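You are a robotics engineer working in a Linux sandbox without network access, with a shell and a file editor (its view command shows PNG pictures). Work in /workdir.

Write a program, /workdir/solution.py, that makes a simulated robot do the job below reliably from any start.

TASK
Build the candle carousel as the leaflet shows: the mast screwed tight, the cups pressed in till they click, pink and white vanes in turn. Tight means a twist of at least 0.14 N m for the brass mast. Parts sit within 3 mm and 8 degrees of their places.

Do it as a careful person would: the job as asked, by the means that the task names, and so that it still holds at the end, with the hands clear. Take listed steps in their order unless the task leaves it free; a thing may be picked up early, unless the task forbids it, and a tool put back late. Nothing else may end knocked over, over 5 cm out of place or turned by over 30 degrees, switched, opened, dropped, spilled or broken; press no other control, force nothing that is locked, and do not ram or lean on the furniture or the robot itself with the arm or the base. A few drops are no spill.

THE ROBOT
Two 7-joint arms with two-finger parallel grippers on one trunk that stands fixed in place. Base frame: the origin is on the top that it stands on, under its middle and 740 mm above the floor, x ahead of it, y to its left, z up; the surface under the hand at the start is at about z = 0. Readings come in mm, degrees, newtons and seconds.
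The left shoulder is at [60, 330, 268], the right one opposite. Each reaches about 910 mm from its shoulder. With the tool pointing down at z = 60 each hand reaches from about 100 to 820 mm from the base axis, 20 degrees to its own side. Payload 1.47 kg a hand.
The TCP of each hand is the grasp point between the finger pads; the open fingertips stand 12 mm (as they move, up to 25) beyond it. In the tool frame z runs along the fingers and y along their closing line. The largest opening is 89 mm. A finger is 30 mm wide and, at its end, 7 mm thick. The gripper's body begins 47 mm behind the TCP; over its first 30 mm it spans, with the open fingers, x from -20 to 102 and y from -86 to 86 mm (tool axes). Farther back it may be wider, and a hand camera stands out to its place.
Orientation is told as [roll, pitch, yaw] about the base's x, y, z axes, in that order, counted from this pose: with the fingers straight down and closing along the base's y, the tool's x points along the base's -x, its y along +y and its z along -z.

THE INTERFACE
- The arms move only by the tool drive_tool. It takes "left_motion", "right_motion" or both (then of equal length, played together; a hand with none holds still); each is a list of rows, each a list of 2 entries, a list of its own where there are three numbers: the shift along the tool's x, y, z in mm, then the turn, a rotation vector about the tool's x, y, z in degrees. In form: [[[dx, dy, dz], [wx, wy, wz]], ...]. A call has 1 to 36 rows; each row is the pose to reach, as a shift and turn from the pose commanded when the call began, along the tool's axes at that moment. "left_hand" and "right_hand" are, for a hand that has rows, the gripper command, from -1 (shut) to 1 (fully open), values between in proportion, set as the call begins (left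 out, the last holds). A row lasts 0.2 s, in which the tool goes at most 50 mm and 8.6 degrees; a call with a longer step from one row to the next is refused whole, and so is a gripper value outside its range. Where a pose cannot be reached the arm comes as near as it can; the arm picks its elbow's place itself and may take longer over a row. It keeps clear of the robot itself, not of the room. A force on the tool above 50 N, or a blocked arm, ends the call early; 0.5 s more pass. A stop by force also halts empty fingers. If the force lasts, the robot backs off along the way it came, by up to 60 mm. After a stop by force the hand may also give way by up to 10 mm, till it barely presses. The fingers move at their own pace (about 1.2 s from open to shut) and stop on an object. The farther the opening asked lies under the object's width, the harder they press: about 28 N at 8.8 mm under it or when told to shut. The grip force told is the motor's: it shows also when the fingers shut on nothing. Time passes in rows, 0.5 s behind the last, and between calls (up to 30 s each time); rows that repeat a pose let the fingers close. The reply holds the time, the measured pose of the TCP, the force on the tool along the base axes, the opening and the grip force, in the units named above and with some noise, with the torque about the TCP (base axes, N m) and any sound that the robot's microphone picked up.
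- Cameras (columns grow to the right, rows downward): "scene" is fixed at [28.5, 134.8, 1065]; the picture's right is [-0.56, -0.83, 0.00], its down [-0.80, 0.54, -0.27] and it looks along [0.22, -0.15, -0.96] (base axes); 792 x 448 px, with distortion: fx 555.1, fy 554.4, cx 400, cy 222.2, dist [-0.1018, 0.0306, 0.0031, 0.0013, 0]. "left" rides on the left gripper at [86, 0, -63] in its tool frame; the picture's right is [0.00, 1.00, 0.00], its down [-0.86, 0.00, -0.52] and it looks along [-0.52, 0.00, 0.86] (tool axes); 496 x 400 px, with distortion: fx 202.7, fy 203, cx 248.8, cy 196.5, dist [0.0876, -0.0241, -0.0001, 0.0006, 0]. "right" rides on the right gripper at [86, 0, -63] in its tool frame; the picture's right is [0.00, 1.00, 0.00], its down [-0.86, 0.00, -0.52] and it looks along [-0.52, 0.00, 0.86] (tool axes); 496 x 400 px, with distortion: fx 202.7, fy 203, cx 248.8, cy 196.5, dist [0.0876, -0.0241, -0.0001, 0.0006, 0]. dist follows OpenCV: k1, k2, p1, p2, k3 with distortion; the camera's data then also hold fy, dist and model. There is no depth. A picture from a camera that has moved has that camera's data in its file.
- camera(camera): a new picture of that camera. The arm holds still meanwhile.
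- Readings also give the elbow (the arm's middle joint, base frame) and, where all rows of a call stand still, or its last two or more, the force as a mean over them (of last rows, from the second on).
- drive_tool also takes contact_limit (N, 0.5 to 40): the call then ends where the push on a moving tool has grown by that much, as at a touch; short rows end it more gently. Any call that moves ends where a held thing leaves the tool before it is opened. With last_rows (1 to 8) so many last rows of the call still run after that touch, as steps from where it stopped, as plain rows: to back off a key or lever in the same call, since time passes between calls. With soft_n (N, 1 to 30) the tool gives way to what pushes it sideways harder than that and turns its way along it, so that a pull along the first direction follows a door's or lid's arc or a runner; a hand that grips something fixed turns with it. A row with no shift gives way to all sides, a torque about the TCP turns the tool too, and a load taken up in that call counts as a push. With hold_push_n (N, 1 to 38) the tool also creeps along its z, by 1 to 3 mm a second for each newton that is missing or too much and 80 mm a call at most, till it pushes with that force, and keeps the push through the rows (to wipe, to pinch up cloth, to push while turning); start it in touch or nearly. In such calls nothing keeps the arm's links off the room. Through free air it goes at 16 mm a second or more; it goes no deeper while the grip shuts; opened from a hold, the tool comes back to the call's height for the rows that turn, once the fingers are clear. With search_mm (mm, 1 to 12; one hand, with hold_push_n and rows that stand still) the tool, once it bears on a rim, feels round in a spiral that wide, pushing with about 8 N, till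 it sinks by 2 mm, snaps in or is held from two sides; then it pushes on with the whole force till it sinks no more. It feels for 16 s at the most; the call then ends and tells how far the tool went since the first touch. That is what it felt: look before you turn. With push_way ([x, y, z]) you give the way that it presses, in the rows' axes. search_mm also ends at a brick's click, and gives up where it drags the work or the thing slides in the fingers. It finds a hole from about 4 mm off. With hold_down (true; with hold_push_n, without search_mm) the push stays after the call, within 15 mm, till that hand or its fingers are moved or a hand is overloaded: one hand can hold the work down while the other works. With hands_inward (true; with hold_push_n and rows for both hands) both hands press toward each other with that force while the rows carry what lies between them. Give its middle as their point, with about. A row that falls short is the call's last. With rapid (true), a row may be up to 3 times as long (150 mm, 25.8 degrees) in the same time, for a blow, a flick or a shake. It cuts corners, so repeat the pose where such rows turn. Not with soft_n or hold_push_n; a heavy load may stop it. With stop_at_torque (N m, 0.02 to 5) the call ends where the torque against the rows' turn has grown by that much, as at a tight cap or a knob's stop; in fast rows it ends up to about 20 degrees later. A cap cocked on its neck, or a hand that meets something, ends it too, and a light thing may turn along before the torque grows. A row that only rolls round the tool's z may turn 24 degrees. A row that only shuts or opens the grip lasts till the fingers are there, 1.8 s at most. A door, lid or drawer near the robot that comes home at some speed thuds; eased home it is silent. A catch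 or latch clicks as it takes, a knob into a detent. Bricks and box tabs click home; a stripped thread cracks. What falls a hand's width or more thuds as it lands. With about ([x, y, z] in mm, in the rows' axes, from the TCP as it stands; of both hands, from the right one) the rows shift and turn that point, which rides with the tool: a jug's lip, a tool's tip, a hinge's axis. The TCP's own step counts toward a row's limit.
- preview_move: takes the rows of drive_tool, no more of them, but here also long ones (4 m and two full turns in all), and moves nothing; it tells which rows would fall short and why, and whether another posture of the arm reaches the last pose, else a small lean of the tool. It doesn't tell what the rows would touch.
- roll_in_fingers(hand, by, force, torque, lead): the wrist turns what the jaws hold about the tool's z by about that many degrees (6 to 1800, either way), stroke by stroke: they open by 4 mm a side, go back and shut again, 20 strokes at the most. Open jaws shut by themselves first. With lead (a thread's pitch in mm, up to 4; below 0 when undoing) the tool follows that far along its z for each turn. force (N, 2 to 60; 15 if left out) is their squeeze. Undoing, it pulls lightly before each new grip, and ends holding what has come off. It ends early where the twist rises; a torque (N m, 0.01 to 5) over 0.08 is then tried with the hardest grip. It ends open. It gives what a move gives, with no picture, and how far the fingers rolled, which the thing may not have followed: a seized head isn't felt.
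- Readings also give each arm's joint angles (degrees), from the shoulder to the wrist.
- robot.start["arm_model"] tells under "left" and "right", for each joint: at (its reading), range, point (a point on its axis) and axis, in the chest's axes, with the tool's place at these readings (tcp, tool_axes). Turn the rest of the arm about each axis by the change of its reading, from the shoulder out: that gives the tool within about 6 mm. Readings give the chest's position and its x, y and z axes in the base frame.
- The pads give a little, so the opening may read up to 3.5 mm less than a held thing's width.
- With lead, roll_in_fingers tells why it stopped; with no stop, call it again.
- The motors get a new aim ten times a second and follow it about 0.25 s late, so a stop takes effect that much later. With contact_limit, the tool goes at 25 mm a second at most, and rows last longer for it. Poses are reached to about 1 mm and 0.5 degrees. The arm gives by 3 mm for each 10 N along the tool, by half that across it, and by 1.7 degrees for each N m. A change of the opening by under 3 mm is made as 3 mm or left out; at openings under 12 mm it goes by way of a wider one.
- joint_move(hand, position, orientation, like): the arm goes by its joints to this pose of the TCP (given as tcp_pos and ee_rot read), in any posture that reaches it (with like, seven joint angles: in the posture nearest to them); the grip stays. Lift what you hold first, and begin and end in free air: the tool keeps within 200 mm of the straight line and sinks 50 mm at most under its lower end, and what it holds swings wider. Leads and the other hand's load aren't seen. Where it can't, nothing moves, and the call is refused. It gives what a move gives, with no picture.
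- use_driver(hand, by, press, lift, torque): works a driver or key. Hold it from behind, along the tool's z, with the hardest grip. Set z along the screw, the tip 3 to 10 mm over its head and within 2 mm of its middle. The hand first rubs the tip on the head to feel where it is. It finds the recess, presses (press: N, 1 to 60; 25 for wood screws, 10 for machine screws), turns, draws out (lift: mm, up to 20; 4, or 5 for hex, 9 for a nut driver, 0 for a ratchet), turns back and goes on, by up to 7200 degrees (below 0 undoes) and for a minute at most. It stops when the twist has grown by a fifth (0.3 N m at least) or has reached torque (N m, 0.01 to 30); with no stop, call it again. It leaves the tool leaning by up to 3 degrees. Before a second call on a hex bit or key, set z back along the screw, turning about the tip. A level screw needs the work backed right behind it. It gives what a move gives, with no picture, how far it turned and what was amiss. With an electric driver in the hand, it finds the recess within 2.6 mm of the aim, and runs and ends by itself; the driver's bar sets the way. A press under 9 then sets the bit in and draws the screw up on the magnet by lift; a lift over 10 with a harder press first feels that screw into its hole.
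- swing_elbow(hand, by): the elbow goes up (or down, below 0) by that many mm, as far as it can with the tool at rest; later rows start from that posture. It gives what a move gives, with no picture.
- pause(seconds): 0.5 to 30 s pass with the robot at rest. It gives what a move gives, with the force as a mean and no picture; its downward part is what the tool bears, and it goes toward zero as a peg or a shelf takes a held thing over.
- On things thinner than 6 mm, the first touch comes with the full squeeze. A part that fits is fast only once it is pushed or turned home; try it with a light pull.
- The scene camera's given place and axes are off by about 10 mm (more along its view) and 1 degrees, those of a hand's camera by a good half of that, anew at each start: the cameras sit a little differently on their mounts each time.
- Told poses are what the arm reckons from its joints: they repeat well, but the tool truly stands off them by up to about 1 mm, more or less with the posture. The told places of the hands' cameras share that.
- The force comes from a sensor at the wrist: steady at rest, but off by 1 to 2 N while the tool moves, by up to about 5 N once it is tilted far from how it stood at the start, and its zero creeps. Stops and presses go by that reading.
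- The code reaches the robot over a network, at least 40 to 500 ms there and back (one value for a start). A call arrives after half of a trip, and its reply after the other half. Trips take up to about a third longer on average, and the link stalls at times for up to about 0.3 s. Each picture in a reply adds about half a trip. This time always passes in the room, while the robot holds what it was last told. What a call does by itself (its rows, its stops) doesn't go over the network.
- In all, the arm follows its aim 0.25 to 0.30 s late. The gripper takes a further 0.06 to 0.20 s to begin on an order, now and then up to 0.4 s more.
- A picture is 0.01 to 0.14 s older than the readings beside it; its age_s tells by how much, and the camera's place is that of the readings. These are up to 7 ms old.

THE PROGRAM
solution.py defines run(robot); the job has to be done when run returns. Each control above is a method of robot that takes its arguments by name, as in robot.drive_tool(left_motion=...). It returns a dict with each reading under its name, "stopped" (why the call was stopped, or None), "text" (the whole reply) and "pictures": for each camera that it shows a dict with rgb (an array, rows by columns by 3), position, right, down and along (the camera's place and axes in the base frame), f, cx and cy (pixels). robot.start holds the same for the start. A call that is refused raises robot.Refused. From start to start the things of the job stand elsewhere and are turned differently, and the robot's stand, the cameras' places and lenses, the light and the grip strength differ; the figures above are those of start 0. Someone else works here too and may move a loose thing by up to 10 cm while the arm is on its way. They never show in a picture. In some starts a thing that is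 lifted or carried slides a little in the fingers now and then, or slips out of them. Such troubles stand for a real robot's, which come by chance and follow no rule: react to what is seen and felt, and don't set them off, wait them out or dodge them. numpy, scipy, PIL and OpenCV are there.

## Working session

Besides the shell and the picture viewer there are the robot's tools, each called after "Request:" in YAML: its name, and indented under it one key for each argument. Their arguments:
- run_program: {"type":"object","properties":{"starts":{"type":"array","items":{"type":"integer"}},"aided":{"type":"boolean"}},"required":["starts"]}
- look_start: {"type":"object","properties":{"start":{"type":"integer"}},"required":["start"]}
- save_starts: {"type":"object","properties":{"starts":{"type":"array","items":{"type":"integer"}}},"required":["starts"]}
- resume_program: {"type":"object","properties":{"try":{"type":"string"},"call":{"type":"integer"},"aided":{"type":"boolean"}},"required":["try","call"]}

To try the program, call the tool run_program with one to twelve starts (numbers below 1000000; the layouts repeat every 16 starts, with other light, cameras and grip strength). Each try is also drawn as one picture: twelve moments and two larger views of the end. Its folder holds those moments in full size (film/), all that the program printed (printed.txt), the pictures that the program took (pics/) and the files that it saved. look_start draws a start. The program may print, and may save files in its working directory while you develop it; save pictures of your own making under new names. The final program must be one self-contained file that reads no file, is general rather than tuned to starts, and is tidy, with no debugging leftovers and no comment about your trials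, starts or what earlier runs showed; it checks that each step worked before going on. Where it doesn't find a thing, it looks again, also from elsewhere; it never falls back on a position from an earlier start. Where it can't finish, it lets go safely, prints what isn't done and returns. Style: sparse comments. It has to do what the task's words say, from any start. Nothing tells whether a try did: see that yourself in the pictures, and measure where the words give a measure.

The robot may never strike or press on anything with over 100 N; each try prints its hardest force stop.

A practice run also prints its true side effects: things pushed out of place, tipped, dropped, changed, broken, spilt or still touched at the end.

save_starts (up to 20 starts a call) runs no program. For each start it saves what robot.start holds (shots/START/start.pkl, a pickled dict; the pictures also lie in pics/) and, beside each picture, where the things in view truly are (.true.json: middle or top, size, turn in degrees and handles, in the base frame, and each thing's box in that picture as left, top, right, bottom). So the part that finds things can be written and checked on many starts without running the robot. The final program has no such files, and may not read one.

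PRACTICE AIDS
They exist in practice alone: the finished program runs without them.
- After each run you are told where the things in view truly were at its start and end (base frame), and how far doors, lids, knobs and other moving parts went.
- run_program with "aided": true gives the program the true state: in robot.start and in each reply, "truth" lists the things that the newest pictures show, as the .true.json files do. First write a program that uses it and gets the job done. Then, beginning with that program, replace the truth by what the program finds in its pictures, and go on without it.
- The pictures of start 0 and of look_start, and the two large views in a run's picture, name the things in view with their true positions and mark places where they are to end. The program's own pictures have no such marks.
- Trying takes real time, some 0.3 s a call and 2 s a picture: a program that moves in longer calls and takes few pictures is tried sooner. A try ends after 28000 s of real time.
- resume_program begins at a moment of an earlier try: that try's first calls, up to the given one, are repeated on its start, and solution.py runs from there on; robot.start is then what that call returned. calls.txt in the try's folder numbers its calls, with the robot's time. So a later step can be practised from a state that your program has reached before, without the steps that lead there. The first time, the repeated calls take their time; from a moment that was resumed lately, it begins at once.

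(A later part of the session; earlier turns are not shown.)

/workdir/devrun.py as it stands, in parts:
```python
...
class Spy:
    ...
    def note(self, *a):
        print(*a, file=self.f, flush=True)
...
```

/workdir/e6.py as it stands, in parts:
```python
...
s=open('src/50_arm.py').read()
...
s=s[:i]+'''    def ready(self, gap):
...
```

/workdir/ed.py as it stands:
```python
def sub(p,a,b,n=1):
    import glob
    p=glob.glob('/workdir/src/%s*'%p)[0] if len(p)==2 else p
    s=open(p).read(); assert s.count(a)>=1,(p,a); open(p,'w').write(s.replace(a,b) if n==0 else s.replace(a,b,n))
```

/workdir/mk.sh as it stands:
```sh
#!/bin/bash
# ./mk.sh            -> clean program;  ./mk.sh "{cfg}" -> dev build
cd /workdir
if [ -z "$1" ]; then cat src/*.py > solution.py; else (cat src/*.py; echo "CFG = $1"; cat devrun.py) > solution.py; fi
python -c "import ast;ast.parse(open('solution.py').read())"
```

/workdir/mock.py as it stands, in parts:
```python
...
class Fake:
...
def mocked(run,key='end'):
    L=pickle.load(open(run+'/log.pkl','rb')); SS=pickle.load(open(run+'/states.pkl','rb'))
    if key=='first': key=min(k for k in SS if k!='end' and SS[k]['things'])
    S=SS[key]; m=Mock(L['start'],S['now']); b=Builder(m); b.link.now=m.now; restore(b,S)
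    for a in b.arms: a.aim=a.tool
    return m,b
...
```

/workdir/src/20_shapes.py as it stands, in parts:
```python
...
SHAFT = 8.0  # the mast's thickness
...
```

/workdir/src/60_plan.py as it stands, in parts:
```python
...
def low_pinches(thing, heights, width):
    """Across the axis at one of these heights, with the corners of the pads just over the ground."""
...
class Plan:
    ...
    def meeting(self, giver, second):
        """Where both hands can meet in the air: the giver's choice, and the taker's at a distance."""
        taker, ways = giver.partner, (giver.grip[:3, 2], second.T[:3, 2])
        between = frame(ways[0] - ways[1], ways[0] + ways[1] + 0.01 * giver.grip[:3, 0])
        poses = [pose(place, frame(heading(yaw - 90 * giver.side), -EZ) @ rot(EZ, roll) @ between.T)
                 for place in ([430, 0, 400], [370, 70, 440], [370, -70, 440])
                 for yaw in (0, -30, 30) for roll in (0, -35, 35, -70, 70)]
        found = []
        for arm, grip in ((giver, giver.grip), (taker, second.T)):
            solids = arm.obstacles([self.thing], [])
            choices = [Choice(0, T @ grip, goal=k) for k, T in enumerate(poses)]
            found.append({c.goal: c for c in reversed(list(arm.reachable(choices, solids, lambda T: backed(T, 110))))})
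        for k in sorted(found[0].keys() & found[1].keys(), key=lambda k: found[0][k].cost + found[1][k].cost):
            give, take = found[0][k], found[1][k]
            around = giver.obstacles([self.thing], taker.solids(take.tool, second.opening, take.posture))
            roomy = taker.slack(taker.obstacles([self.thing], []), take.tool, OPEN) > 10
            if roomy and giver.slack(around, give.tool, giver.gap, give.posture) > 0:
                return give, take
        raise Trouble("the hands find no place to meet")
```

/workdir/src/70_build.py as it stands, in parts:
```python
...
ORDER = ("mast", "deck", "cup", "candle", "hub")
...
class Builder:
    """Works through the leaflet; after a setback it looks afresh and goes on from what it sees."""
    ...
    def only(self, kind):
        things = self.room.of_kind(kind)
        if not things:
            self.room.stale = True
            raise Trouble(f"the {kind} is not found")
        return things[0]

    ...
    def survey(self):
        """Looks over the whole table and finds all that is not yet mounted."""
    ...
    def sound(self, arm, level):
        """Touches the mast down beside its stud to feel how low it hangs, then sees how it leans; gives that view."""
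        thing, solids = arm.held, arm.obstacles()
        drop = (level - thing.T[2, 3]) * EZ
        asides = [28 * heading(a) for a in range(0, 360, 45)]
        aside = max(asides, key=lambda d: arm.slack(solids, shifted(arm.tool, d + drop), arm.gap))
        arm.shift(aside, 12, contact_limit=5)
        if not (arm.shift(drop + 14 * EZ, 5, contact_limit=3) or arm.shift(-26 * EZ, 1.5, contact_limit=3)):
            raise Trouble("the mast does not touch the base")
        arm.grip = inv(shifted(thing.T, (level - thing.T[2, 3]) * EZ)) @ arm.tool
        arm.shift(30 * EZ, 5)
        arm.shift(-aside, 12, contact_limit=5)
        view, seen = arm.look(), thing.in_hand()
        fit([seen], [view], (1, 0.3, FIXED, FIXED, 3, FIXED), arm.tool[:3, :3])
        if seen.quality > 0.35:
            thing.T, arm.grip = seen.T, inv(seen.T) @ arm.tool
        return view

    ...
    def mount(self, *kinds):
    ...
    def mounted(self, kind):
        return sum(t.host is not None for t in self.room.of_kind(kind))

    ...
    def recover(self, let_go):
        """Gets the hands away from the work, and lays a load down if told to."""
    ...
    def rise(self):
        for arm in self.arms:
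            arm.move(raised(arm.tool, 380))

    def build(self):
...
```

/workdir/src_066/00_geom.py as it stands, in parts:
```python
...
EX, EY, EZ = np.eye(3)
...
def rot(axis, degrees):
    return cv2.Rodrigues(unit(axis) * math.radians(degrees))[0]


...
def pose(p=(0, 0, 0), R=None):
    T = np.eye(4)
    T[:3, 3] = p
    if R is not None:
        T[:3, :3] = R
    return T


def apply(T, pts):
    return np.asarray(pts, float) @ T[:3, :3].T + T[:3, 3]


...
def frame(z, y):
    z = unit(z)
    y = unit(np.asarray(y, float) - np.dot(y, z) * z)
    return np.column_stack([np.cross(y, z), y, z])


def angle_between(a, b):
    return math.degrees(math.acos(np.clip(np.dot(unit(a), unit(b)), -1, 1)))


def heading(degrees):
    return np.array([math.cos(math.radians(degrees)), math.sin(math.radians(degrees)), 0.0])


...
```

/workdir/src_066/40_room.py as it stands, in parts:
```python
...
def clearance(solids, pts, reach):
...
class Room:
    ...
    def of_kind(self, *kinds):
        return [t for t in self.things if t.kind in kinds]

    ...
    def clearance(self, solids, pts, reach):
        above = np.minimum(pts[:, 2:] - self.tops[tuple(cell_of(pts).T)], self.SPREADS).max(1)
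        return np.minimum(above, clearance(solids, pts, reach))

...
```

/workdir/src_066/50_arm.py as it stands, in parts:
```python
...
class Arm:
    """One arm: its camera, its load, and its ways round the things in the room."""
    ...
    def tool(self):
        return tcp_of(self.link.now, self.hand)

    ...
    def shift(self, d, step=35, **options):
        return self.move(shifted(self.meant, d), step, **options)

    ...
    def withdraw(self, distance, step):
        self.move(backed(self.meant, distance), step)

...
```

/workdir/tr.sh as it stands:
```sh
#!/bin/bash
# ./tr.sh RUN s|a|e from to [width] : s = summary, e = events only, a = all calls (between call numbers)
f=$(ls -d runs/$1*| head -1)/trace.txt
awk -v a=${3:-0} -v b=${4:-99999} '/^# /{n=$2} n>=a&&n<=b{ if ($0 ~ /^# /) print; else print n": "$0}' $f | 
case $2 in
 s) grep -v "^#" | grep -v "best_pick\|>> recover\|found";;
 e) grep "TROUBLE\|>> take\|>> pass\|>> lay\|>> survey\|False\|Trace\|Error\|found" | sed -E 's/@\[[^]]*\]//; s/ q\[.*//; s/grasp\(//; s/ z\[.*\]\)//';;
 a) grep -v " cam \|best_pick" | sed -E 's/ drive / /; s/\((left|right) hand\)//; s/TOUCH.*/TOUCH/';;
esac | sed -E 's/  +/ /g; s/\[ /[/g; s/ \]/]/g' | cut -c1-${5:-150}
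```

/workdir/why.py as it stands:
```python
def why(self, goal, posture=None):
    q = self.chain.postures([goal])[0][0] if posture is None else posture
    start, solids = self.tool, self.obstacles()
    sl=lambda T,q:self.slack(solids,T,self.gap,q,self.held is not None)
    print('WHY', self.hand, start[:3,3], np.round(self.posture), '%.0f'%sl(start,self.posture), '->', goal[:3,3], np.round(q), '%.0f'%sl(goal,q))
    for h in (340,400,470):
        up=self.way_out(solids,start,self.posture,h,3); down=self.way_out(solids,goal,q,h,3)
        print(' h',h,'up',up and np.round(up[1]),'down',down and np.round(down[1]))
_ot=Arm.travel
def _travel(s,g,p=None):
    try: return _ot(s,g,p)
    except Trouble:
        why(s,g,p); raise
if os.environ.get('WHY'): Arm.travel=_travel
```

Request:
resume_program:
  try: "069_start202"
  call: 247
  aided: true

```text
start 202: the program ran to its end; ended at 1392 s after 412 calls; force stops 0; side effects: none; picture: runs/072_start202/film.png
truly, at the start (base frame, mm): carousel base middle [354.0, 135.0, 17.0], turned -91.0 degrees; toadstool deck middle [449.0, 402.0, 28.0], turned -88.0 degrees; red chime candle middle [346.0, 420.0, 39.0], turned -88.0 degrees; red chime candle middle [347.0, 380.0, 39.0], turned -88.0 degrees; red chime candle middle [349.0, 340.0, 39.0], turned -88.0 degrees; red chime candle middle [351.0, 300.0, 39.0], turned -88.0 degrees; rotor hub middle [177.0, -45.0, 34.0], turned -172.0 degrees; pink vane middle [481.0, 146.0, 8.0], turned -122.0 degrees; white vane middle [467.0, -43.0, 24.0], turned 172.0 degrees; pink vane middle [510.0, -151.0, 17.0], turned 174.0 degrees; white vane middle [353.0, -56.0, 24.0], turned 76.0 degrees; pink vane middle [477.0, 59.0, 8.0], turned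 -136.0 degrees; white vane middle [351.0, -195.0, 16.0], turned -168.0 degrees; brass mast middle [458.0, 314.0, 92.0], turned -88.0 degrees; brass candle cup middle [345.0, 522.0, 13.0], turned -34.0 degrees; brass candle cup middle [146.0, 469.0, 13.0], turned -163.0 degrees
truly, at the end (base frame, mm): carousel base middle [354.0, 133.0, 17.0], turned -100.0 degrees; toadstool deck middle [449.0, 402.0, 28.0], turned -88.0 degrees; red chime candle middle [346.0, 420.0, 39.0], turned -88.0 degrees; red chime candle middle [347.0, 380.0, 39.0], turned -88.0 degrees; red chime candle middle [349.0, 340.0, 39.0], turned -88.0 degrees; red chime candle middle [350.0, 300.0, 39.0], turned -88.0 degrees; rotor hub middle [177.0, -45.0, 34.0], turned -172.0 degrees; pink vane middle [481.0, 146.0, 8.0], turned -122.0 degrees; white vane middle [467.0, -43.0, 24.0], turned 172.0 degrees; pink vane middle [510.0, -151.0, 17.0], turned 174.0 degrees; white vane middle [353.0, -56.0, 24.0], turned 76.0 degrees; pink vane middle [151.0, -135.0, 8.0], turned -180.0 degrees; white vane middle [351.0, -195.0, 16.0], turned -168.0 degrees; brass mast middle [354.0, 133.0, 102.0], turned -52.0 degrees; brass candle cup middle [345.0, 522.0, 13.0], turned -34.0 degrees; brass candle cup middle [146.0, 469.0, 13.0], turned -163.0 degrees
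Setback: the mast does not touch the base.
Setback: the mast does not touch the base.
Setback: the mast does not touch the base.
Setback: no mast is found where it can be taken.
Setback: the mast does not touch the base.
Setback: the mast does not touch the base.
calls 659 pics 83 cpu 106 left 18
```

```bash
cd /workdir && ./tr.sh 071 s 0 9999 190 | head -50; ./mk.sh "{'try':'069_start202','call':477,'until':'the mast'}"
```

```text
: ==== step at call 168 mount a mast cpu 1
: >> put left choice(0.0 left tilt2 q[34 -18 0 150 0 46 3])
170: grip [-1.8 0.2 -6.4] [-0. 2.3 -0.] chg 1.9/0.0 q0.76 TRUE [-0.1 0.6 6.3] t2 y151
170: track base@[355. 133.4 17.5] t0 y44 q0.92 True TRUE [-1. 1.6 -0.5] t0 y-91
171: >> sound left 
177: track base@[355. 133.4 17.5] t0 y44 q0.94 True TRUE [-1. 1.6 -0.5] t0 y-91
183: sink mast aim [-0. 0.] at [0.3 -0.3 4.] IN cam [0. 1.]
187: >> run_down left
191: @@ TIGHT travel start -0.5 end 15.0 mast from ready
193: @@ READY rose [0. -0.4 30.2] from check
197: track base@[357.3 136.3 17.5] t0 y10 q0.87 True TRUE [-1.3 0.7 -0.5] t0 y-125
197: ==== step at call 197 tighten the mast cpu 2
```

Request:
resume_program:
  try: "069_start202"
  call: 477
  aided: true

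```text
start 202: the program ran to its end; ended at 1276 s after 85 calls; force stops 0; side effects: none; picture: runs/073_start202/film.png
truly, at the start (base frame, mm): carousel base middle [354.0, 135.0, 17.0], turned -91.0 degrees; toadstool deck middle [449.0, 402.0, 28.0], turned -88.0 degrees; red chime candle middle [346.0, 420.0, 39.0], turned -88.0 degrees; red chime candle middle [347.0, 380.0, 39.0], turned -88.0 degrees; red chime candle middle [349.0, 340.0, 39.0], turned -88.0 degrees; red chime candle middle [351.0, 300.0, 39.0], turned -88.0 degrees; rotor hub middle [177.0, -45.0, 34.0], turned -172.0 degrees; pink vane middle [481.0, 146.0, 8.0], turned -122.0 degrees; white vane middle [467.0, -43.0, 24.0], turned 172.0 degrees; pink vane middle [510.0, -151.0, 17.0], turned 174.0 degrees; white vane middle [353.0, -56.0, 24.0], turned 76.0 degrees; pink vane middle [477.0, 59.0, 8.0], turned -136.0 degrees; white vane middle [351.0, -195.0, 16.0], turned -168.0 degrees; brass mast middle [458.0, 314.0, 92.0], turned -88.0 degrees; brass candle cup middle [345.0, 522.0, 13.0], turned -34.0 degrees; brass candle cup middle [146.0, 469.0, 13.0], turned -163.0 degrees
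truly, at the end (base frame, mm): carousel base middle [354.0, 136.0, 17.0], turned -96.0 degrees; toadstool deck middle [449.0, 402.0, 28.0], turned -88.0 degrees; red chime candle middle [346.0, 420.0, 39.0], turned -88.0 degrees; red chime candle middle [347.0, 380.0, 39.0], turned -88.0 degrees; red chime candle middle [349.0, 340.0, 39.0], turned -88.0 degrees; red chime candle middle [350.0, 300.0, 39.0], turned -88.0 degrees; rotor hub middle [177.0, -45.0, 34.0], turned -172.0 degrees; pink vane middle [482.0, 150.0, 8.0], turned -125.0 degrees; white vane middle [467.0, -44.0, 24.0], turned 172.0 degrees; pink vane middle [510.0, -151.0, 17.0], turned 174.0 degrees; white vane middle [352.0, -56.0, 24.0], turned 76.0 degrees; pink vane middle [151.0, -135.0, 8.0], turned -180.0 degrees; white vane middle [351.0, -195.0, 16.0], turned -168.0 degrees; brass mast middle [354.0, 136.0, 102.0], turned -138.0 degrees; brass candle cup middle [345.0, 522.0, 13.0], turned -34.0 degrees; brass candle cup middle [146.0, 469.0, 13.0], turned -163.0 degrees
calls 562 pics 12 cpu 8 left 18
```

```bash
cd /workdir && ./tr.sh 072 s 0 9999 190 | head -50
```

```text
: ==== step at call 247 mount a mast cpu 1
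256: track mast@[445.9 83.1 21.] t104 y-97 q0.70 True TRUE [-0.9 -0.1 0.] t104 y-22
256: >> take mast@[445.9 83.1 21.] t104 y-97 q0.70 choice(11.5 right grasp(w24 z[-0.9 0.5 -0.] y[-0.5 -0.9 0.]) tilt15 q[47 28 1 111 22 42 -122]) 
262: track mast@[446.1 82.9 20.9] t104 y-96 q0.68 True TRUE [-1.1 0.1 0.1] t104 y-22
270: grip [0. -0. -0.8] [0. -0.1 0.] chg 0.9/0.0 q0.45 TRUE [-1.2 1.1 1.1] t104 y-22
270: >> pass_over right grasp(w8 z[-0. -0. -1.] y[0. 1. 0.])
277: grip [0.7 0.6 -0.1] [0. -0.1 0.] chg 1.2/0.0 q0.26 TRUE [-0. -0.6 -0.7] t55 y-125
295: grip [0.5 -0.3 0.2] [0.1 -0.2 -0.] chg 0.6/0.2 q0.27 TRUE [-2.6 11.5 -9.6] t16 y-114
300: >> put left choice(0.0 left tilt0 q[34 -16 0 148 0 48 -132])
309: grip [0.5 -0.3 0.2] [0.1 -0.2 -0.] chg 0.0/0.0 q0.14 TRUE [-14.4 -3.3 3.5] t42 y-38
309: track base@[354.9 132.4 17.5] t0 y44 q0.91 True TRUE [-0.9 2.6 -0.5] t0 y-91
310: >> sound left 
313: !! TROUBLE in sound the mast does not touch the base
314: ==== step at call 314 mount a mast cpu 6
314: >> put left choice(0.0 left tilt0 q[34 -15 0 148 0 47 -132])
316: grip [0.5 -0.3 0.2] [0.1 -0.2 -0.] chg 0.0/0.0 q0.16 TRUE [-13.8 -2.8 3.5] t42 y-39
316: track base@[354.9 132.6 17.5] t0 y44 q0.91 True TRUE [-0.9 2.4 -0.5] t0 y-91
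317: >> sound left 
320: !! TROUBLE in sound the mast does not touch the base
321: ==== step at call 321 mount a mast cpu 7
321: >> put left choice(0.0 left tilt0 q[34 -15 0 148 0 47 -132])
323: grip [0.5 -0.3 0.2] [0.1 -0.2 -0.] chg 0.0/0.0 q0.13 TRUE [-14.7 -3. 3.6] t42 y-38
323: track base@[354.9 132.4 17.5] t0 y44 q0.92 True TRUE [-0.9 2.6 -0.5] t0 y-91
324: >> sound left 
327: !! TROUBLE in sound the mast does not touch the base
328: >> lay_down left
337: ==== step at call 337 mount a mast cpu 8
337: >> survey
379: track base@[355.1 133.9 17.5] t0 y44 q0.83 True TRUE [-1.1 1.1 -0.5] t0 y-91
379: in_place deck [-0. -0. 0.] [-0. 0. -0.] True
379: in_place deck [0. -0. 0.] [-0. -0. -0.] True
379: in_place deck [0. 0. 0.] [0. 0. 0.] True
379: in_place deck [0. 0. 0.] [0. -0. -0.] True
379: in_place deck [-0. 0. 0.] [0. 0. 0.] True
379: in_place deck [0. 0. 0.] [0. -0. 0.] True
379: in_place deck [0. 0. 0.] [0. -0. 0.] True
379: in_place deck [0. 0. 0.] [-0. 0. -0.] True
379: in_place deck [-0. -0. 0.] [-0. 0. -0.] True
379: in_place hub [1.5 4.2 3.9] [-0. 0. -1.2] False
379: in_place hub [-0.9 1.7 -4.1] [4.6 -3.3 -4.6] False
379: in_place hub [1.4 1.6 1.5] [3.9 -2.1 -0.7] True
379: in_place hub [1.4 1.6 1.5] [3.9 -2.1 -0.7] True
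400: ==== step at call 400 mount a mast cpu 35
400: >> survey
448: track base@[354.5 133.7 17.5] t0 y44 q0.85 True TRUE [-0.5 1.3 -0.5] t0 y-91
448: in_place mast [0. 0. 0.] [-0. -0. 0.] True
448: in_place mast [0. 0. 0.] [-0. -0. 0.] True
448: in_place deck [0. 0. 0.] [-0. -0. 0.] True
448: in_place deck [2.5 -3.8 -0.7] [-0. 0. 0.] False
448: in_place deck [-0.5 -4.2 -1.6] [-0.2 -0. 0.2] False
```

```bash
cd /workdir && ./tr.sh 072 s 449 9999 170 | grep -v in_place | head -50; echo; ./tr.sh 073 s 0 9999 170 | grep -v in_place | head -30; ./tr.sh 072 a 284 300 170
```

```text
481: track mast@[126.8 148. 4.2] t97 y-140 q0.50 True TRUE [-0.8 -1. 3.8] t94 y41
481: >> take mast@[126.8 148. 4.2] t97 y-140 q0.50 choice(13.6 left grasp(w24 z[-0.5 -0.9 -0.] y[-0.9 0.5 -0.]) tilt8 q[69 -17 -7 176 -25 17 -140]) 
490: track mast@[124.9 146.1 6.4] t95 y-137 q0.54 True TRUE [1.1 0.9 1.6] t94 y41
498: grip [0.4 0.8 0.2] [0. 0.2 -0.] chg 0.9/0.0 q0.81 TRUE [1.5 1.3 2.3] t94 y41
498: >> pass_over left grasp(w8 z[-0. -0. -1.] y[0. 1. 0.])
500: grip [3.5 0.1 -2.9] [0. 0.2 -0.] chg 4.4/0.0 q0.83 TRUE [-3.9 3.7 2.7] t54 y-119
518: grip [-15.7 1.5 -9.1] [0.7 0.2 0.] chg 18.4/0.7 q0.51 TRUE [-1.7 -4.2 15.5] t36 y-120
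521: >> put right choice(0.0 right tilt1 q[59 18 0 107 0 54 75])
523: grip [-15.7 1.4 -9.8] [0.7 0.2 0.] chg 0.7/0.0 q0.53 TRUE [-10.5 2.4 13.5] t18 y0
523: track base@[354.6 134.5 17.5] t0 y44 q0.91 True TRUE [-0.6 0.5 -0.5] t0 y-91
524: >> sound right 
527: !! TROUBLE in sound the mast does not touch the base
528: ==== step at call 528 mount a mast cpu 71
528: >> put right choice(0.0 right tilt1 q[59 18 0 107 0 55 75])
530: grip [-15.7 1.6 -11.3] [0.7 0.2 0.] chg 1.5/0.0 q0.53 TRUE [-10.1 2.7 15.8] t17 y0
530: track base@[354.8 134.3 17.5] t0 y44 q0.91 True TRUE [-0.8 0.7 -0.5] t0 y-91
531: >> sound right 
534: !! TROUBLE in sound the mast does not touch the base
535: >> lay_down right
541: ==== step at call 541 mount a mast cpu 72
541: >> survey
587: track base@[354.8 134.2 17.5] t0 y44 q0.84 True TRUE [-0.8 0.8 -0.5] t0 y-91
615: track mast@[190.4 63.9 77.7] t0 y2 q0.65 True TRUE [-0.4 -0.9 2.3] t0 y61
615: >> take mast@[190.4 63.9 77.7] t0 y2 q0.65 choice(0.7 right grasp(w8 z[-0. -0. -1.] y[0. 1. 0.]) tilt0 q[72 -1 0 137 0 44 -111]) 
617: @@ READY rose [-0.3 0.1 30.2] from take
621: track mast@[190.7 63.4 77.9] t0 y2 q0.64 True TRUE [-0.7 -0.4 2.1] t0 y61
629: grip [-2.2 0. -4.2] [-0. 3.2 -0.] chg 4.7/3.1 q0.74 TRUE [-1.3 0.7 6.3] t0 y61
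629: >> put right choice(0.0 right tilt3 q[57 17 0 109 0 50 -2])
632: grip [-2.2 0. -4.7] [0. 3.2 -0.] chg 0.4/0.0 q0.78 TRUE [-1. 0.7 7.] t3 y-62
632: track base@[354.7 134. 17.5] t0 y44 q0.91 True TRUE [-0.7 1. -0.5] t0 y-91
633: >> sound right 
639: track base@[354.8 134. 17.5] t0 y44 q0.92 True TRUE [-0.8 1. -0.5] t0 y-91
645: sink mast aim [-0. 0.] at [-1. -0. 3.7] IN cam [-1. 0.]
649: >> run_down right
653: @@ TIGHT travel start 2.0 end 15.0 mast from ready
655: @@ READY rose [0.4 0. 29.9] from check
659: track base@[354.8 133.3 17.5] t0 y35 q0.89 True TRUE [-0.8 -0.3 -0.5] t0 y-100
659: ==== step at call 659 tighten the mast cpu 106

: ==== step at call 477 mount a mast cpu 1
484: track mast@[469.5 59.4 6.5] t94 y89 q0.72 True TRUE [0.5 0.6 1.5] t94 y116
484: >> take mast@[469.5 59.4 6.5] t94 y89 q0.72 choice(12.6 left grasp(w8 z[-1. -0.3 -0.] y[0.3 -1. -0.]) tilt5 q[36 23 0 122 1 40 -127]) 
488: track mast@[470.8 58.8 7.9] t93 y91 q0.66 True TRUE [-0.8 1.2 0.1] t94 y116
496: grip [0.4 0.2 1.9] [0. -0.1 0.] chg 2.5/0.0 q0.45 TRUE [-0.5 1.3 -2.4] t94 y116
496: >> pass_over left grasp(w8 z[-0. -0. -1.] y[0. 1. 0.])
504: grip [0.8 -0.4 2.2] [0. -0.1 0.] chg 0.8/0.0 q0.36 TRUE [0.7 -1.6 -2.8] t55 y-42
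522: grip [2.3 0.1 1.8] [-0.1 -0.1 -0.1] chg 2.3/0.2 q0.47 TRUE [1.6 -2.1 -5.8] t53 y-42
527: >> put right choice(0.0 right tilt0 q[58 20 0 106 0 54 -106])
535: grip [5.6 -0.2 -10.4] [-0.1 -3.7 -0.1] chg 12.6/3.6 q0.77 TRUE [-6.7 2.2 9.8] t2 y-154
535: track base@[354.7 134.3 17.5] t0 y44 q0.92 True TRUE [-0.7 0.7 -0.5] t0 y-91
536: >> sound right 
542: track base@[354.9 134.3 17.5] t0 y44 q0.93 True TRUE [-0.9 0.7 -0.5] t0 y-91
548: sink mast aim [0. 0.] at [2.8 0.5 5.3] IN cam [-1. 0.]
552: >> run_down right
556: @@ TIGHT travel start 1.3 end 15.0 mast from ready
558: @@ READY rose [0.4 0. 30.5] from check
562: track base@[353.9 136.7 17.5] t0 y39 q0.88 True TRUE [0.1 -0.7 -0.5] t0 y-96
562: ==== step at call 562 tighten the mast cpu 8
# 284 L 4 t552 [298.9 51.9 540.4] [20 -52 -84] F [0.5 0.1 -0.4] g 18.4
# 287 L 3 contact=5 t554 [307.3 37.8 528.1] [20 -52 -84] F [0.3 0.2 -0.5] g 18.4
# 288 L 2 contact=5 t556 [308.9 36.7 527.4] [20 -52 -84] F [0.3 0.3 -0.5] g 18.4
# 289 L 2 contact=5 t557 [309.5 34.4 526.2] [20 -52 -84] F [0.1 0.1 -0.4] g 18.4
# 290 L 7 contact=4 t559 [318.8 16.9 510.8] [20 -52 -84] F [0.3 0.3 -0.4] g 18.4
# 291 L 3 left_ha=-1.0 t561 [319. 17. 511.3] [20 -53 -84] F [0.8 0.3 -0.1] g 8.1
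# 292 R 2 right_h=-0.21 t562 [355.7 -73.5 460.1] [-45 -35 120] F [1.8 1.3 0.5] g 35.1
# 293 R 7 t565 [339.6 -102. 483.6] [-45 -35 120] F [1.7 1.2 0.2] g 35.1
# 294 R 4 t566 [310.9 -151.7 523.5] [-45 -36 120] F [2. 1.2 0.5] g 35.1
295: grip [0.5 -0.3 0.2] [0.1 -0.2 -0.] chg 0.6/0.2 q0.27 TRUE [-2.6 11.5 -9.6] t16 y-114
# 296 R 3 t568 [366.2 -139.9 524.1] [-45 -36 120] F [1.7 1.2 0.4] g 35.1
# 297 R joint 0 t570 [431. -247.3 502.] [-41 -4 124] F [1.7 0.9 0.] g 35.1
# 298 R joint 0 t571 [453.5 -382. 474.9] [-23 14 136] F [1.5 0.3 -0.4] g 35.1
# 299 R joint 0 t573 [420. -524.6 447.5] [-5 12 155] F [0.7 0.1 -0.1] g 35.1
# 300 R joint 0 t575 [329.7 -650. 419.9] [0 0 170] F [0.2 0.1 0.3] g 35.1
300: >> put left choice(0.0 left tilt0 q[34 -16 0 148 0 48 -132])
```

```bash
cd /workdir && python - <<'E'
from ed import sub
sub('60','''        poses = [pose(place, frame(heading(yaw - 90 * giver.side), -EZ) @ rot(EZ, roll) @ between.T)
                 for place in ([430, 0, 400], [370, 70, 440], [370, -70, 440])
                 for yaw in (0, -30, 30) for roll in (0, -35, 35, -70, 70)]
        found = []
''','''        places = np.array([[430, 0, 400], [370, 70, 440], [370, -70, 440]])
        turns = [frame(heading(yaw - 90 * giver.side), -EZ) @ rot(EZ, roll) @ between.T
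                 for yaw in (0, -30, 30) for roll in (0, -35, 35, -70, 70)]
        if self.thing.kind == "mast":  # held aslant by its top, it would swing round in the fingers
            places, turns = places - [60, 0, 180], [rot(EX, 14 * giver.side) @ rot(EZ, yaw) for yaw in range(0, 360, 20)]
        poses, found = [pose(place, R) for place in places for R in turns], []
''')
sub('70','''or arm.shift(-26 * EZ, 1.5, contact_limit=3)):
''','''or arm.shift(-34 * EZ, 1.5, contact_limit=3)):
            self.recover(let_go=True)
''')
E
cat > t103.py <<'E'
exec(open('mock.py').read())
runs=[glob.glob('runs/'+r+'*')[0] for r in sys.argv[2].split(',')]
rng=np.random.default_rng(int(sys.argv[1]))
Arm_look=Arm.look
MB=[(r,mocked(r,'first')) for r in runs for _ in range(4)]
Arm.look=lambda s:Fake(); Builder.track=lambda *a:True; Builder.study_grip=lambda *a:None; Builder.follow=lambda *a:None; Builder.sighting=lambda *a:1; Builder.presence=lambda *a:1; Builder.refit=lambda s,t,v:t
misfit=lambda *a:0; fit=lambda *a,**k:None
Builder.sink=lambda s,arm,level,feel:(arm.shift((level-arm.held.T[2,3])*EZ,10),True)[1]
Builder.sound=lambda s,arm,level:Fake()
oc=Builder.close
def close(s,arm,thing,g): s.link.robot.width=g.width; oc(s,arm,thing,g); s.link.robot.width=24
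Builder.close=close
out=[]; tilts=[]
ot=Builder.take
def take(s,t,p,v): out.append('%s:%s%g/t%.0f/c%.0f'%(t.kind[:3],p.arm.hand[0].upper(),p.grasp.width,angle_between(p.tool[:3,2],-EZ),p.cost)); ot(s,t,p,v)
Builder.take=take
op=Builder.pass_over
def po(s,g,p,sec): out[-1]+='>%g'%sec.width; return op(s,g,p,sec)
Builder.pass_over=po
oa=Arm.act
def act(s,name,**k):
    r=oa(s,name,**k)
    if s.held and s.grasp.final and s.grasp.width==8: tilts.append(angle_between(s.held.T[:3,2],EZ))
    return r
Arm.act=act
for r,(m,b) in MB:
    t=b.room.of_kind('mast')[0]; base=b.only('base'); others=[o for o in b.room.things if o is not t]
    for _ in range(500):
        a=rng.uniform(0,360)
        if rng.random()<.5: T=pose(base.centre*[1,1,0]+rng.uniform(15,45)*heading(a)+34.5*EZ,rot(EZ,a+rng.normal()*20)@rot(EY,rng.choice([95,103])))
        else: T=pose(base.centre*[1,1,0]+rng.uniform(95,200)*heading(a)+12*EZ,rot(EZ,rng.uniform(0,360))@rot(EY,94))
        pts=apply(T,t.shape.points)
        if clearance(others,pts,5).min()>-1.5 and b.room.clearance([],pts+3*EZ,5).min()>-1: break
    t.T=T; out.clear(); tilts.clear(); t0=time.time(); b.room.stale=False
    try: b.mount('mast')
    except Trouble as e: out.append('TROUBLE %s [%s]'%(e,'>'.join(f.name for f in traceback.extract_tb(e.__traceback__)[1:])))
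    print(r[5:],(t.centre-base.centre).round() if 0 else (apply(T,t.shape.centre)-base.centre).round(),'%.0fs sw%d'%(time.time()-t0,m.swings),' '.join(out),'maxtilt %.0f'%max(tilts+[0]),flush=True)
E
sed -i 's/^if __name__==.__main__. and len(sys.argv)>1:/if __name__=="__main__" and len(sys.argv)>1 and sys.argv[0].endswith("mock.py"):/' mock.py; nproc
(python t103.py 1 069_start202,069_start203,062_start116 > m1.txt 2>&1 &  python t103.py 2 062_start120,062_start121,062_start124 > m2.txt 2>&1; wait); cat m1.txt m2.txt
```

```text
2
069_start202 [-208.  -61.  -11.] 5s sw11 mas:L8/t4/c13>8 maxtilt 0
069_start202 [-104.  -42.  -11.] 5s sw10 mas:L8/t4/c12>8 maxtilt 0
069_start202 [118.  56. -11.] 6s sw10 mas:R8/t4/c12>8 maxtilt 0
069_start202 [-123.  -25.  -11.] 5s sw17 mas:L8/t4/c12>8 maxtilt 0
069_start203 [-192.  145.  -11.] 5s sw13 mas:R8/t4/c12>8 maxtilt 0
069_start203 [-188.  -29.  -11.] 5s sw11 mas:R24/t4/c11>8 maxtilt 0
069_start203 [ 180. -111.  -11.] 16s sw3 TROUBLE the fingertips did not touch down by the mast [mount>fetch>take_any>prepare>slide] maxtilt 0
069_start203 [-217.  -96.  -11.] 6s sw20 mas:R8/t4/c24>8 maxtilt 0
062_start116 [-135.  -32.  -11.] 23s sw3 TROUBLE the fingertips did not touch down by the mast [mount>fetch>take_any>prepare>slide] maxtilt 0
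062_start116 [-151.   69.  -11.] 4s sw11 mas:R24/t4/c12>8 maxtilt 7
062_start116 [-139.  100.  -11.] 6s sw11 mas:L24/t4/c11>8 maxtilt 0
062_start116 [-252.  111.  -11.] 5s sw15 mas:R24/t4/c11>8 maxtilt 7
062_start120 [ 170. -118.  -11.] 9s sw1 TROUBLE the fingertips did not touch down by the mast [mount>fetch>take_any>prepare>slide] maxtilt 0
062_start120 [-109.  -10.  -11.] 5s sw10 mas:R24/t4/c15>8 maxtilt 0
062_start120 [-54. -84. -11.] 5s sw10 mas:R24/t4/c11>8 maxtilt 0
062_start120 [106.  23. -11.] 9s sw0 TROUBLE the fingertips did not touch down by the mast [mount>fetch>take_any>prepare>slide] maxtilt 0
062_start121 [  72. -221.  -11.] 6s sw12 mas:R24/t4/c11>8 maxtilt 7
062_start121 [130. -36. -11.] 9s sw2 TROUBLE the fingertips did not touch down by the mast [mount>fetch>take_any>prepare>slide] maxtilt 0
062_start121 [ 68. -86. -11.] 5s sw14 mas:R8/t4/c12>8 maxtilt 7
062_start121 [-145.   95.  -11.] 6s sw21 mas:L24/t4/c20>8 maxtilt 0
062_start124 [-65.  58. -11.] 9s sw2 TROUBLE the fingertips did not touch down by the mast [mount>fetch>take_any>prepare>slide] maxtilt 0
062_start124 [-220.  152.  -11.] 6s sw11 mas:R24/t4/c12>8 maxtilt 7
062_start124 [-137.   71.  -11.] 5s sw11 mas:R8/t4/c12>8 maxtilt 7
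062_start124 [-203.   49.  -11.] 5s sw11 mas:L24/t4/c11>8 maxtilt 7
```

```bash
cd /workdir && python - <<'E'
from ed import sub
sub('60','''    if thing.kind == "candle":
        return low_pinches(thing, (6, 13, 22, 44, 52, 59), 13)
''','''    if thing.kind == "candle":
        return low_pinches(thing, (6, 13, 22, 44, 52, 59), 13)
    if thing.kind == "mast":
        return low_pinches(thing, (8, 20), 24) + low_pinches(thing, (50, 65), SHAFT)
''')
E
(python t103.py 1 069_start202,069_start203,062_start116 > m1.txt 2>&1 &  python t103.py 2 062_start120,062_start121,062_start124 > m2.txt 2>&1; wait); cat m1.txt m2.txt | grep TROUBLE
cat > e9.py <<'E'
r=b.arms[1]; r.opening=20; r.withdraw(70,10); b.rise(); b.survey(); b.survey(); b.tight=True; b.chores=0
spy.note('mounted',[(k,b.mounted(k)) for k in ORDER])
b.build()
E
./mk.sh "{'shots':215,'exp':'e9.py'}"
```

```text
069_start203 [ 180. -111.  -11.] 18s sw3 TROUBLE the fingertips did not touch down by the mast [mount>fetch>take_any>prepare>slide] maxtilt 0
062_start116 [-135.  -32.  -11.] 13s sw7 mas:L24/t20/c17 TROUBLE the mast has to be taken afresh [mount] maxtilt 0
062_start120 [ 170. -118.  -11.] 5s sw0 mas:R24/t20/c15 TROUBLE the mast has to be taken afresh [mount] maxtilt 0
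062_start120 [106.  23. -11.] 13s sw0 TROUBLE the fingertips did not touch down by the mast [mount>fetch>take_any>prepare>slide] maxtilt 0
062_start121 [130. -36. -11.] 6s sw6 mas:R24/t20/c15 TROUBLE the mast has to be taken afresh [mount] maxtilt 0
062_start124 [-65.  58. -11.] 8s sw3 mas:L24/t20/c22 TROUBLE the mast has to be taken afresh [mount] maxtilt 0
```

Request:
resume_program:
  try: "067_start215"
  call: 260
  aided: true

```text
start 215: the program ran to its end; ended at 2356 s after 1005 calls; force stops 0; side effects: none; picture: runs/074_start215/film.png
truly, at the start (base frame, mm): carousel base middle [348.0, -89.0, 17.0], turned -85.0 degrees; toadstool deck middle [451.0, 224.0, 28.0], turned -84.0 degrees; red chime candle middle [347.0, 235.0, 39.0], turned -84.0 degrees; red chime candle middle [352.0, 195.0, 39.0], turned -84.0 degrees; red chime candle middle [356.0, 156.0, 39.0], turned -84.0 degrees; red chime candle middle [360.0, 116.0, 39.0], turned -84.0 degrees; rotor hub middle [206.0, -267.0, 46.0], turned -51.0 degrees; pink vane middle [500.0, -150.0, 8.0], turned 6.0 degrees; white vane middle [510.0, 5.0, 8.0], turned 52.0 degrees; pink vane middle [537.0, -338.0, 8.0], turned -145.0 degrees; white vane middle [205.0, -418.0, 21.0], turned -58.0 degrees; pink vane middle [350.0, -451.0, 17.0], turned 74.0 degrees; white vane middle [380.0, -290.0, 24.0], turned -9.0 degrees; brass mast middle [466.0, 137.0, 92.0], turned -84.0 degrees; brass candle cup middle [105.0, 158.0, 13.0], turned -154.0 degrees; brass candle cup middle [95.0, 72.0, 13.0], turned 86.0 degrees
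truly, at the end (base frame, mm): carousel base middle [340.0, -79.0, 17.0], turned -121.0 degrees; toadstool deck middle [340.0, -79.0, 68.0], turned -136.0 degrees; red chime candle middle [283.0, -93.0, 62.0], turned 5.0 degrees; red chime candle middle [354.0, -135.0, 62.0], turned -72.0 degrees; red chime candle middle [325.0, -22.0, 62.0], turned 24.0 degrees; rotor hub middle [339.0, -78.0, 192.0], turned -32.0 degrees; pink vane middle [285.0, -106.0, 202.0], turned -152.0 degrees; white vane middle [336.0, -138.0, 205.0], turned -92.0 degrees; pink vane middle [341.0, -17.0, 201.0], turned 87.0 degrees; white vane middle [288.0, -45.0, 201.0], turned 148.0 degrees; pink vane middle [390.0, -110.0, 205.0], turned -32.0 degrees; white vane middle [392.0, -50.0, 204.0], turned 27.0 degrees; brass mast middle [340.0, -79.0, 102.0], turned 108.0 degrees; brass candle cup middle [354.0, -135.0, 26.0], turned -136.0 degrees; brass candle cup middle [325.0, -23.0, 26.0], turned 122.0 degrees; brass candle cup middle [283.0, -93.0, 26.0], turned -92.0 degrees
solution.py:810: RuntimeWarning: invalid value encountered in log1p
  for i in np.argsort(np.log1p(miss / cell).mean(1) + 3 * np.maximum(astray - 0.35, 0))[:120]:
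Setback: the cup does not click.
The carousel is built.
calls 1005 pics 183 cpu 172 left 0
```

```bash
cd /workdir && ./mk.sh; ./tr.sh 074 e 0 9999 170 | head -70
```

```text
3: >> survey
70: found base:0.86 vane:0.70 cand:0.83 hub:0.91 deck:0.64 cup:0.76 cup:0.67 cup:0.66 cup:0.57 cand:0.71 cand:0.71 cand:0.71 cand:0.69 pink:0.90 pink:0.86 pink:0.80 whit:
70: >> survey
118: in_place hub [1.5 3.9 2.4] [3.1 -4.6 3.3] False
118: found base:0.87 mast:0.00 deck:0.00 vane:0.63 cand:0.85 hub:0.91 cup:0.70 cup:0.69 cup:0.68 cup:0.68 cand:0.72 cand:0.72 cand:0.64 cand:0.61 pink:0.88 pink:0.84 pink
127: >> take cup t112 y23 q0.85 choice(13.9 right w9.4 tilt8
138: >> pass_over right w19.4
199: !! TROUBLE in put the cup does not click
244: >> take cup t0 y1 q0.76 choice(4.7 left w19.4 tilt0
280: >> take cup t0 y-0 q0.78 choice(4.0 left w19.4 tilt0
319: >> take cup t0 y-7 q0.74 choice(8.2 left w19.4 tilt25
365: >> take candle t0 y-4 q0.65 choice(0.3 right w13 tilt0
403: >> take candle t0 y0 q0.61 choice(0.3 right w13 tilt0
444: >> take candle t0 y1 q0.66 choice(0.3 right w13 tilt0
489: >> take candle t0 y-0 q0.63 choice(0.4 right w13 tilt0
529: >> take hub t0 y69 q0.88 choice(7.1 right w16 tilt25
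571: >> take pink vane t73 y6 q0.89 choice(11.6 left w12 tilt3
582: >> pass_over left w12
630: >> take white vane t73 y52 q0.87 choice(20.8 right w12 tilt2
641: >> pass_over right w2
660: >> pass_over left w12
714: >> take pink vane t73 y-145 q0.86 choice(11.6 right w12 tilt2
728: >> pass_over right w12
786: >> take white vane t90 y-9 q0.78 choice(11.7 right w2 tilt31
798: >> pass_over right w12
862: >> take pink vane t72 y74 q0.88 choice(15.4 right w2 tilt47
876: >> pass_over right w12
922: >> take white vane t80 y-58 q0.83 choice(13.2 right w2 tilt41
936: >> pass_over right w12
```

```bash
cd /workdir && ./tr.sh 074 a 130 245 150 | grep -v "joint\|in_place" | awk 'NR<=75'; grep -n "log1p" -B22 -A8 src/35_find.py
```

```text
130: track cup@[201.7 6.6 13.3] t111 y22 q0.87 True TRUE [0.3 0.4 0.7] t110 y21
# 131 R 4 contact=5 t828 [203. 33.8 68.2] [-6 -7 -79] F [0.6 0. 0.1] g 20.8
# 132 R 2 contact=5 t830 [202.2 33.1 66.] [-6 -7 -80] F [0.7 0.2 0.2] g 20.8
# 133 R 2 contact=5 t831 [202.3 33.7 64.] [-6 -7 -80] F [0.5 0. 0.3] g 20.8
# 134 R 7 contact=4 t833 [200.3 29.3 34.9] [-6 -7 -80] F [0.6 -0.2 0.4] g 20.8
# 135 R 3 right_h=-1.0 t835 [200.3 29.2 34.8] [-6 -7 -80] F [0.7 -0.4 0.4] g 9.9
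# 136 R 6 t837 [200.1 29.2 59.8] [-6 -7 -80] F [0.6 -0.3 -0.3] g 9.9
# 137 R 4 t838 [199.7 29. 104.4] [-6 -7 -80] F [0.7 0.1 -0.1] g 9.9
138: grip [0.1 0. 0.4] [0. -0.1 0.] chg 0.7/0.0 q0.46 TRUE [-0.4 -0.5 -0.5] t111 y22
138: >> pass_over right grasp(w19.4 z[-0. -0. -1.] y[0. 1. 0.])
# 139 R 9 t842 [200.4 28.2 340.2] [-6 -7 -80] F [0.7 -0.2 0.2] g 9.9
143: grip [0.3 0. 0.5] [0. -0.1 0.] chg 0.3/0.0 q0.46 TRUE [0. 0.9 -0.] t59 y-167
# 144 L 2 left_ha=-0.32 t849 [330.2 650. 420.4] [0 0 -170] F [0.3 -0.4 -0.5] g 30.7
# 148 L 2 t857 [306.3 40.6 517.1] [56 26 -166] F [0.2 -0.8 -0.1] g 30.7
# 149 L 5 t859 [332.3 -4.3 485.8] [55 26 -166] F [0.2 -0.9 -0.4] g 30.7
# 152 L 3 contact=5 t861 [339.6 -15.7 475.6] [56 26 -165] F [0.2 -0.8 -0.3] g 30.7
# 153 L 2 contact=5 t862 [340.6 -17.3 475.8] [56 26 -165] F [0.1 -0.9 -0.6] g 30.7
# 154 L 2 contact=5 t863 [341.8 -19.3 474.2] [56 26 -165] F [-0.2 -0.6 -0.3] g 30.7
# 155 L 6 contact=4 t865 [352.5 -38.1 462.] [56 26 -165] F [-0.1 -0.9 -0.2] g 30.7
# 156 L 3 left_ha=-1.0 t867 [352.5 -37.9 461.9] [56 26 -165] F [0.3 -0.9 -0.2] g 19.2
# 157 R 2 right_h=-0.54 t869 [380. -86.8 441.7] [0 -59 120] F [0.6 0.1 0.] g 20.5
# 158 R 6 t871 [396.5 -116.7 462.9] [0 -59 120] F [0.7 -0.1 0.] g 20.5
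# 159 R 4 t872 [426.3 -168. 498.8] [0 -59 120] F [0.7 0.3 0.2] g 20.5
160: grip [-0.7 0.2 -0.2] [0. -0. -0.] chg 0.3/0.0 q0.65 TRUE [-0.1 -2.8 -1.6] t59 y-167
163: >> put left choice(0.7 left tilt0 q[54 13 0 134 0 34 11])
# 164 L 13 t882 [323.5 -28.3 106.] [0 0 138] F [0.5 -0.4 -0.6] g 19.2
165: grip [-0.7 0.1 0.3] [0. -0. -0.] chg 0.5/0.0 q0.61 
165: track base@[344.3 -84. 17.5] t0 y18 q0.75 True TRUE [-0.3 -1. -0.5] t0 y-117
# 166 L 4 contact=5 t884 [325.3 -27.6 81.1] [0 0 138] F [0.6 -0.6 -0.5] g 19.2
167: grip [-0.7 -0.1 -0.] [0. -0. -0.] chg 0.4/0.0 q0.56 
167: track base@[344.3 -84.1 17.5] t0 y18 q0.72 True TRUE [-0.3 -0.9 -0.5] t0 y-117
# 168 L 2 contact=5 t886 [325.8 -27.9 74.6] [0 0 138] F [0.5 -0.6 -0.3] g 19.2
# 169 L 2 contact=5 t887 [326.7 -28.4 71.9] [0 0 138] F [0.5 -0.4 -0.3] g 19.2
# 170 L 2 contact=5 t888 [325.8 -28.8 69.5] [0 0 138] F [0.2 -0.6 -0.5] g 19.2
# 171 L 2 contact=5 t889 [326.9 -28.5 67.7] [0 0 138] F [0.4 -0.5 -0.2] g 19.2
# 172 L 2 contact=5 t890 [325.6 -27.9 65.3] [0 0 138] F [0.2 -0.5 -0.1] g 19.2
# 173 L 15 contact=3 t892 [325.8 -28.3 64.2] [0 0 138] F [0.3 -0.5 0.2] g 19.2 stopped in row 3 : TOUCH
# 174 L 4 hold_pu=10 t893 [328.1 -30.8 62.6] [0 1 138] F [1.8 -0.2 8.2] g 19.2
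# 175 L 6 t895 [326.3 -28. 73.7] [0 0 138] F [0.3 -0.7 -0.2] g 19.2
# 176 L 3 t896 [327.5 -30.9 78.9] [0 1 138] F [0.5 -0.4 -0.2] g 19.2
177: grip [-0.7 -0.2 0.5] [0. -0. -0.] chg 0.5/0.0 q0.42 
177: track base@[344.4 -84.4 17.5] t0 y18 q0.72 True TRUE [-0.4 -0.6 -0.5] t0 y-117
# 178 L 2 contact=5 t898 [326.4 -29.1 73.5] [0 0 138] F [0.5 -0.4 -0.5] g 19.2
# 179 L 2 contact=5 t899 [326.4 -28.8 71.4] [0 0 138] F [0.5 -0.6 -0.2] g 19.2
# 180 L 2 contact=5 t900 [326.4 -28.8 69.3] [0 0 138] F [0.4 -0.8 -0.3] g 19.2
# 181 L 2 contact=5 t902 [326.1 -28.3 66.9] [0 0 138] F [0.3 -0.7 -0.6] g 19.2
# 182 L 2 contact=5 t903 [325.7 -28.2 64.6] [0 0 138] F [0.6 -0.5 -0.3] g 19.2
# 183 L 15 contact=3 t904 [326. -28.5 63.5] [0 0 138] F [0.4 -0.8 0.2] g 19.2 stopped in row 4 : TOUCH
# 184 L 4 hold_pu=10 t906 [328.1 -30.8 62.3] [0 0 138] F [1.8 -0.4 9.1] g 19.2
# 185 L 6 t908 [326. -29.4 73.1] [0 0 138] F [0.5 -0.5 -0.7] g 19.2
# 186 L 3 t909 [328.9 -29.8 78.7] [0 0 138] F [0.6 -0.6 -0.5] g 19.2
187: grip [-0.7 -0.7 0.8] [-0. -0. 0.] chg 0.6/0.0 q0.40 
187: track base@[344.6 -84.5 17.5] t0 y18 q0.74 True TRUE [-0.6 -0.5 -0.5] t0 y-117
# 188 L 2 contact=5 t911 [326.1 -27.9 72.9] [0 0 138] F [0.6 -0.5 0.] g 19.2
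# 189 L 2 contact=5 t912 [326.3 -28.4 71.3] [0 0 138] F [0.6 -0.5 -0.4] g 19.2
# 190 L 2 contact=5 t913 [326.6 -28.4 68.4] [0 0 138] F [0.5 -0.4 0.] g 19.2
# 191 L 2 contact=5 t914 [326.5 -28.1 67.1] [0 0 138] F [0.2 -0.6 -0.3] g 19.2
# 192 L 2 contact=5 t915 [326.6 -28.3 65.] [0 0 138] F [0.7 -0.6 -0.3] g 19.2
# 193 L 15 contact=3 t917 [326.8 -28.6 63.1] [0 0 138] F [0.5 -0.5 0.3] g 19.2 stopped in row 4 : TOUCH
# 194 L 4 hold_pu=10 search_=3 t927 [327.8 -25.8 56.9] [0 0 139] F [0.5 -1.1 0.4] g 18.9 the left tool went since the first touch: [0.3, 3.8, -5.7] st
# 195 L 10 contact=3 t929 [327.8 -25.8 56.9] [0 0 139] F [0.3 -0.8 -0.1] g 18.9 stopped in row 3 : TOUCH
# 196 L 6 hold_pu=26 t931 [328.3 -26.3 56.3] [0 0 139] F [-6.2 7.8 25.7] g 18.9
# 197 L 8 hold_pu=35 t933 [328.4 -26.5 55.8] [0 0 139] F [-8.7 11.2 34.9] g 18.9
# 198 L 3 t934 [328.2 -26.2 55.8] [0 0 139] F [-3.6 3.7 13.3] g 18.9
# 199 L 3 t936 [328. -26.1 55.9] [0 0 139] F [-1.6 1.6 4.9] g 18.9
199: !! TROUBLE in put the cup does not click
199: >> recover
# 200 L 8 contact=8 t938 [327.6 -25.9 84.] [0 0 139] F [0.5 -0.3 -0.4] g 18.9
# 201 L 8 contact=8 t940 [327.9 -26.1 114.7] [0 0 139] F [0.2 -0.5 -0.1] g 18.9
201: ==== step at call 201 mount a cup cpu 46
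201: >> put left choice(0.9 left tilt0 q[53 13 0 133 0 33 11])
# 202 L 2 t942 [326.4 -27.8 105.2] [0 0 138] F [0.4 -0.4 -0.2] g 18.9
203: grip [-0.7 -0.6 3.] [0. -0. -0.] chg 2.2/0.0 q0.47 
203: track base@[339.1 -77.4 17.5] t0 y16 q0.72 True TRUE [-0.1 -0.6 -0.5] t0 y-119
# 204 L 4 contact=5 t944 [323.5 -20.8 78.] [0 0 136] F [0.3 -0.7 0.1] g 18.9
84-    half = np.array([1.6, 1.6, 0.2 if shape.flat else 1.15]) * shape.radius + 12
85-    corner = np.append((near - half)[:2], max(near[2] - half[2], -4))
86-    axes = [np.arange(a, b, cell, dtype=np.float32) for a, b in zip(corner, near + half + EZ * shape.centre[2])]
87-    grid = np.stack(np.meshgrid(*axes, indexing="ij"), -1)
88-    fields = [colour_field(views, c, grid, others) for c in shape.colours]
89-    table = np.stack([np.stack([f] + list(np.gradient(f, cell)), -1) for f in fields])
90-    pts = np.concatenate([shape.probes[c] for c in shape.colours]) - shape.centre
91-    which = np.repeat(np.arange(len(fields)), len(pts) // len(fields))
92-    damping = np.diag([0.6, 0.6, 1e6 if shape.flat else 0.6] + [1e6 if upright else 0.3] * 2 + [0.3])
93-    for step in range(15):
94-        arms = pts @ turns.transpose(0, 2, 1)
95-        index = np.clip(np.round((arms + places[:, None] - corner) / cell).astype(int), 0, np.array(grid.shape[:3]) - 1)
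96-        found = table[which, index[..., 0], index[..., 1], index[..., 2]]
97-        sunk = np.maximum(-1 - arms[..., 2] - places[:, None, 2], 0)
98-        miss, slope = found[..., 0] + sunk, found[..., 1:] - (sunk > 0)[..., None] * EZ
99-        if step < 14:
100-            J = np.concatenate([slope, np.cross(arms, slope) / shape.radius], 2)
101-            weighted = (J / (1 + miss[..., None] / (3 * cell))).transpose(0, 2, 1)
102-            move = -np.linalg.solve(weighted @ J + damping, weighted @ miss[..., None])[..., 0]
103-            places = places + move[:, :3]
104-            turns = Rotation.from_rotvec(move[:, 3:] / shape.radius).as_matrix() @ turns
105-    poses, astray = [], np.linalg.norm((arms + places[:, None] - near)[..., :2], axis=2).min(1) / shape.radius
106:    for i in np.argsort(np.log1p(miss / cell).mean(1) + 3 * np.maximum(astray - 0.35, 0))[:120]:
107-        T = pose(places[i], turns[i]) @ pose(-shape.centre)
108-        if len(poses) < (10 if shape.period == 360 and not shape.flat else 4) and not any(same_pose(shape, T, p) for p in poses):
109-            poses.append(T)
110-    return poses
111-
112-
113-def same_pose(shape, A, B):
114-    turn = apart(A, B)[1] if shape.period == 360 else angle_between(A[:3, 2], B[:3, 2])
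```

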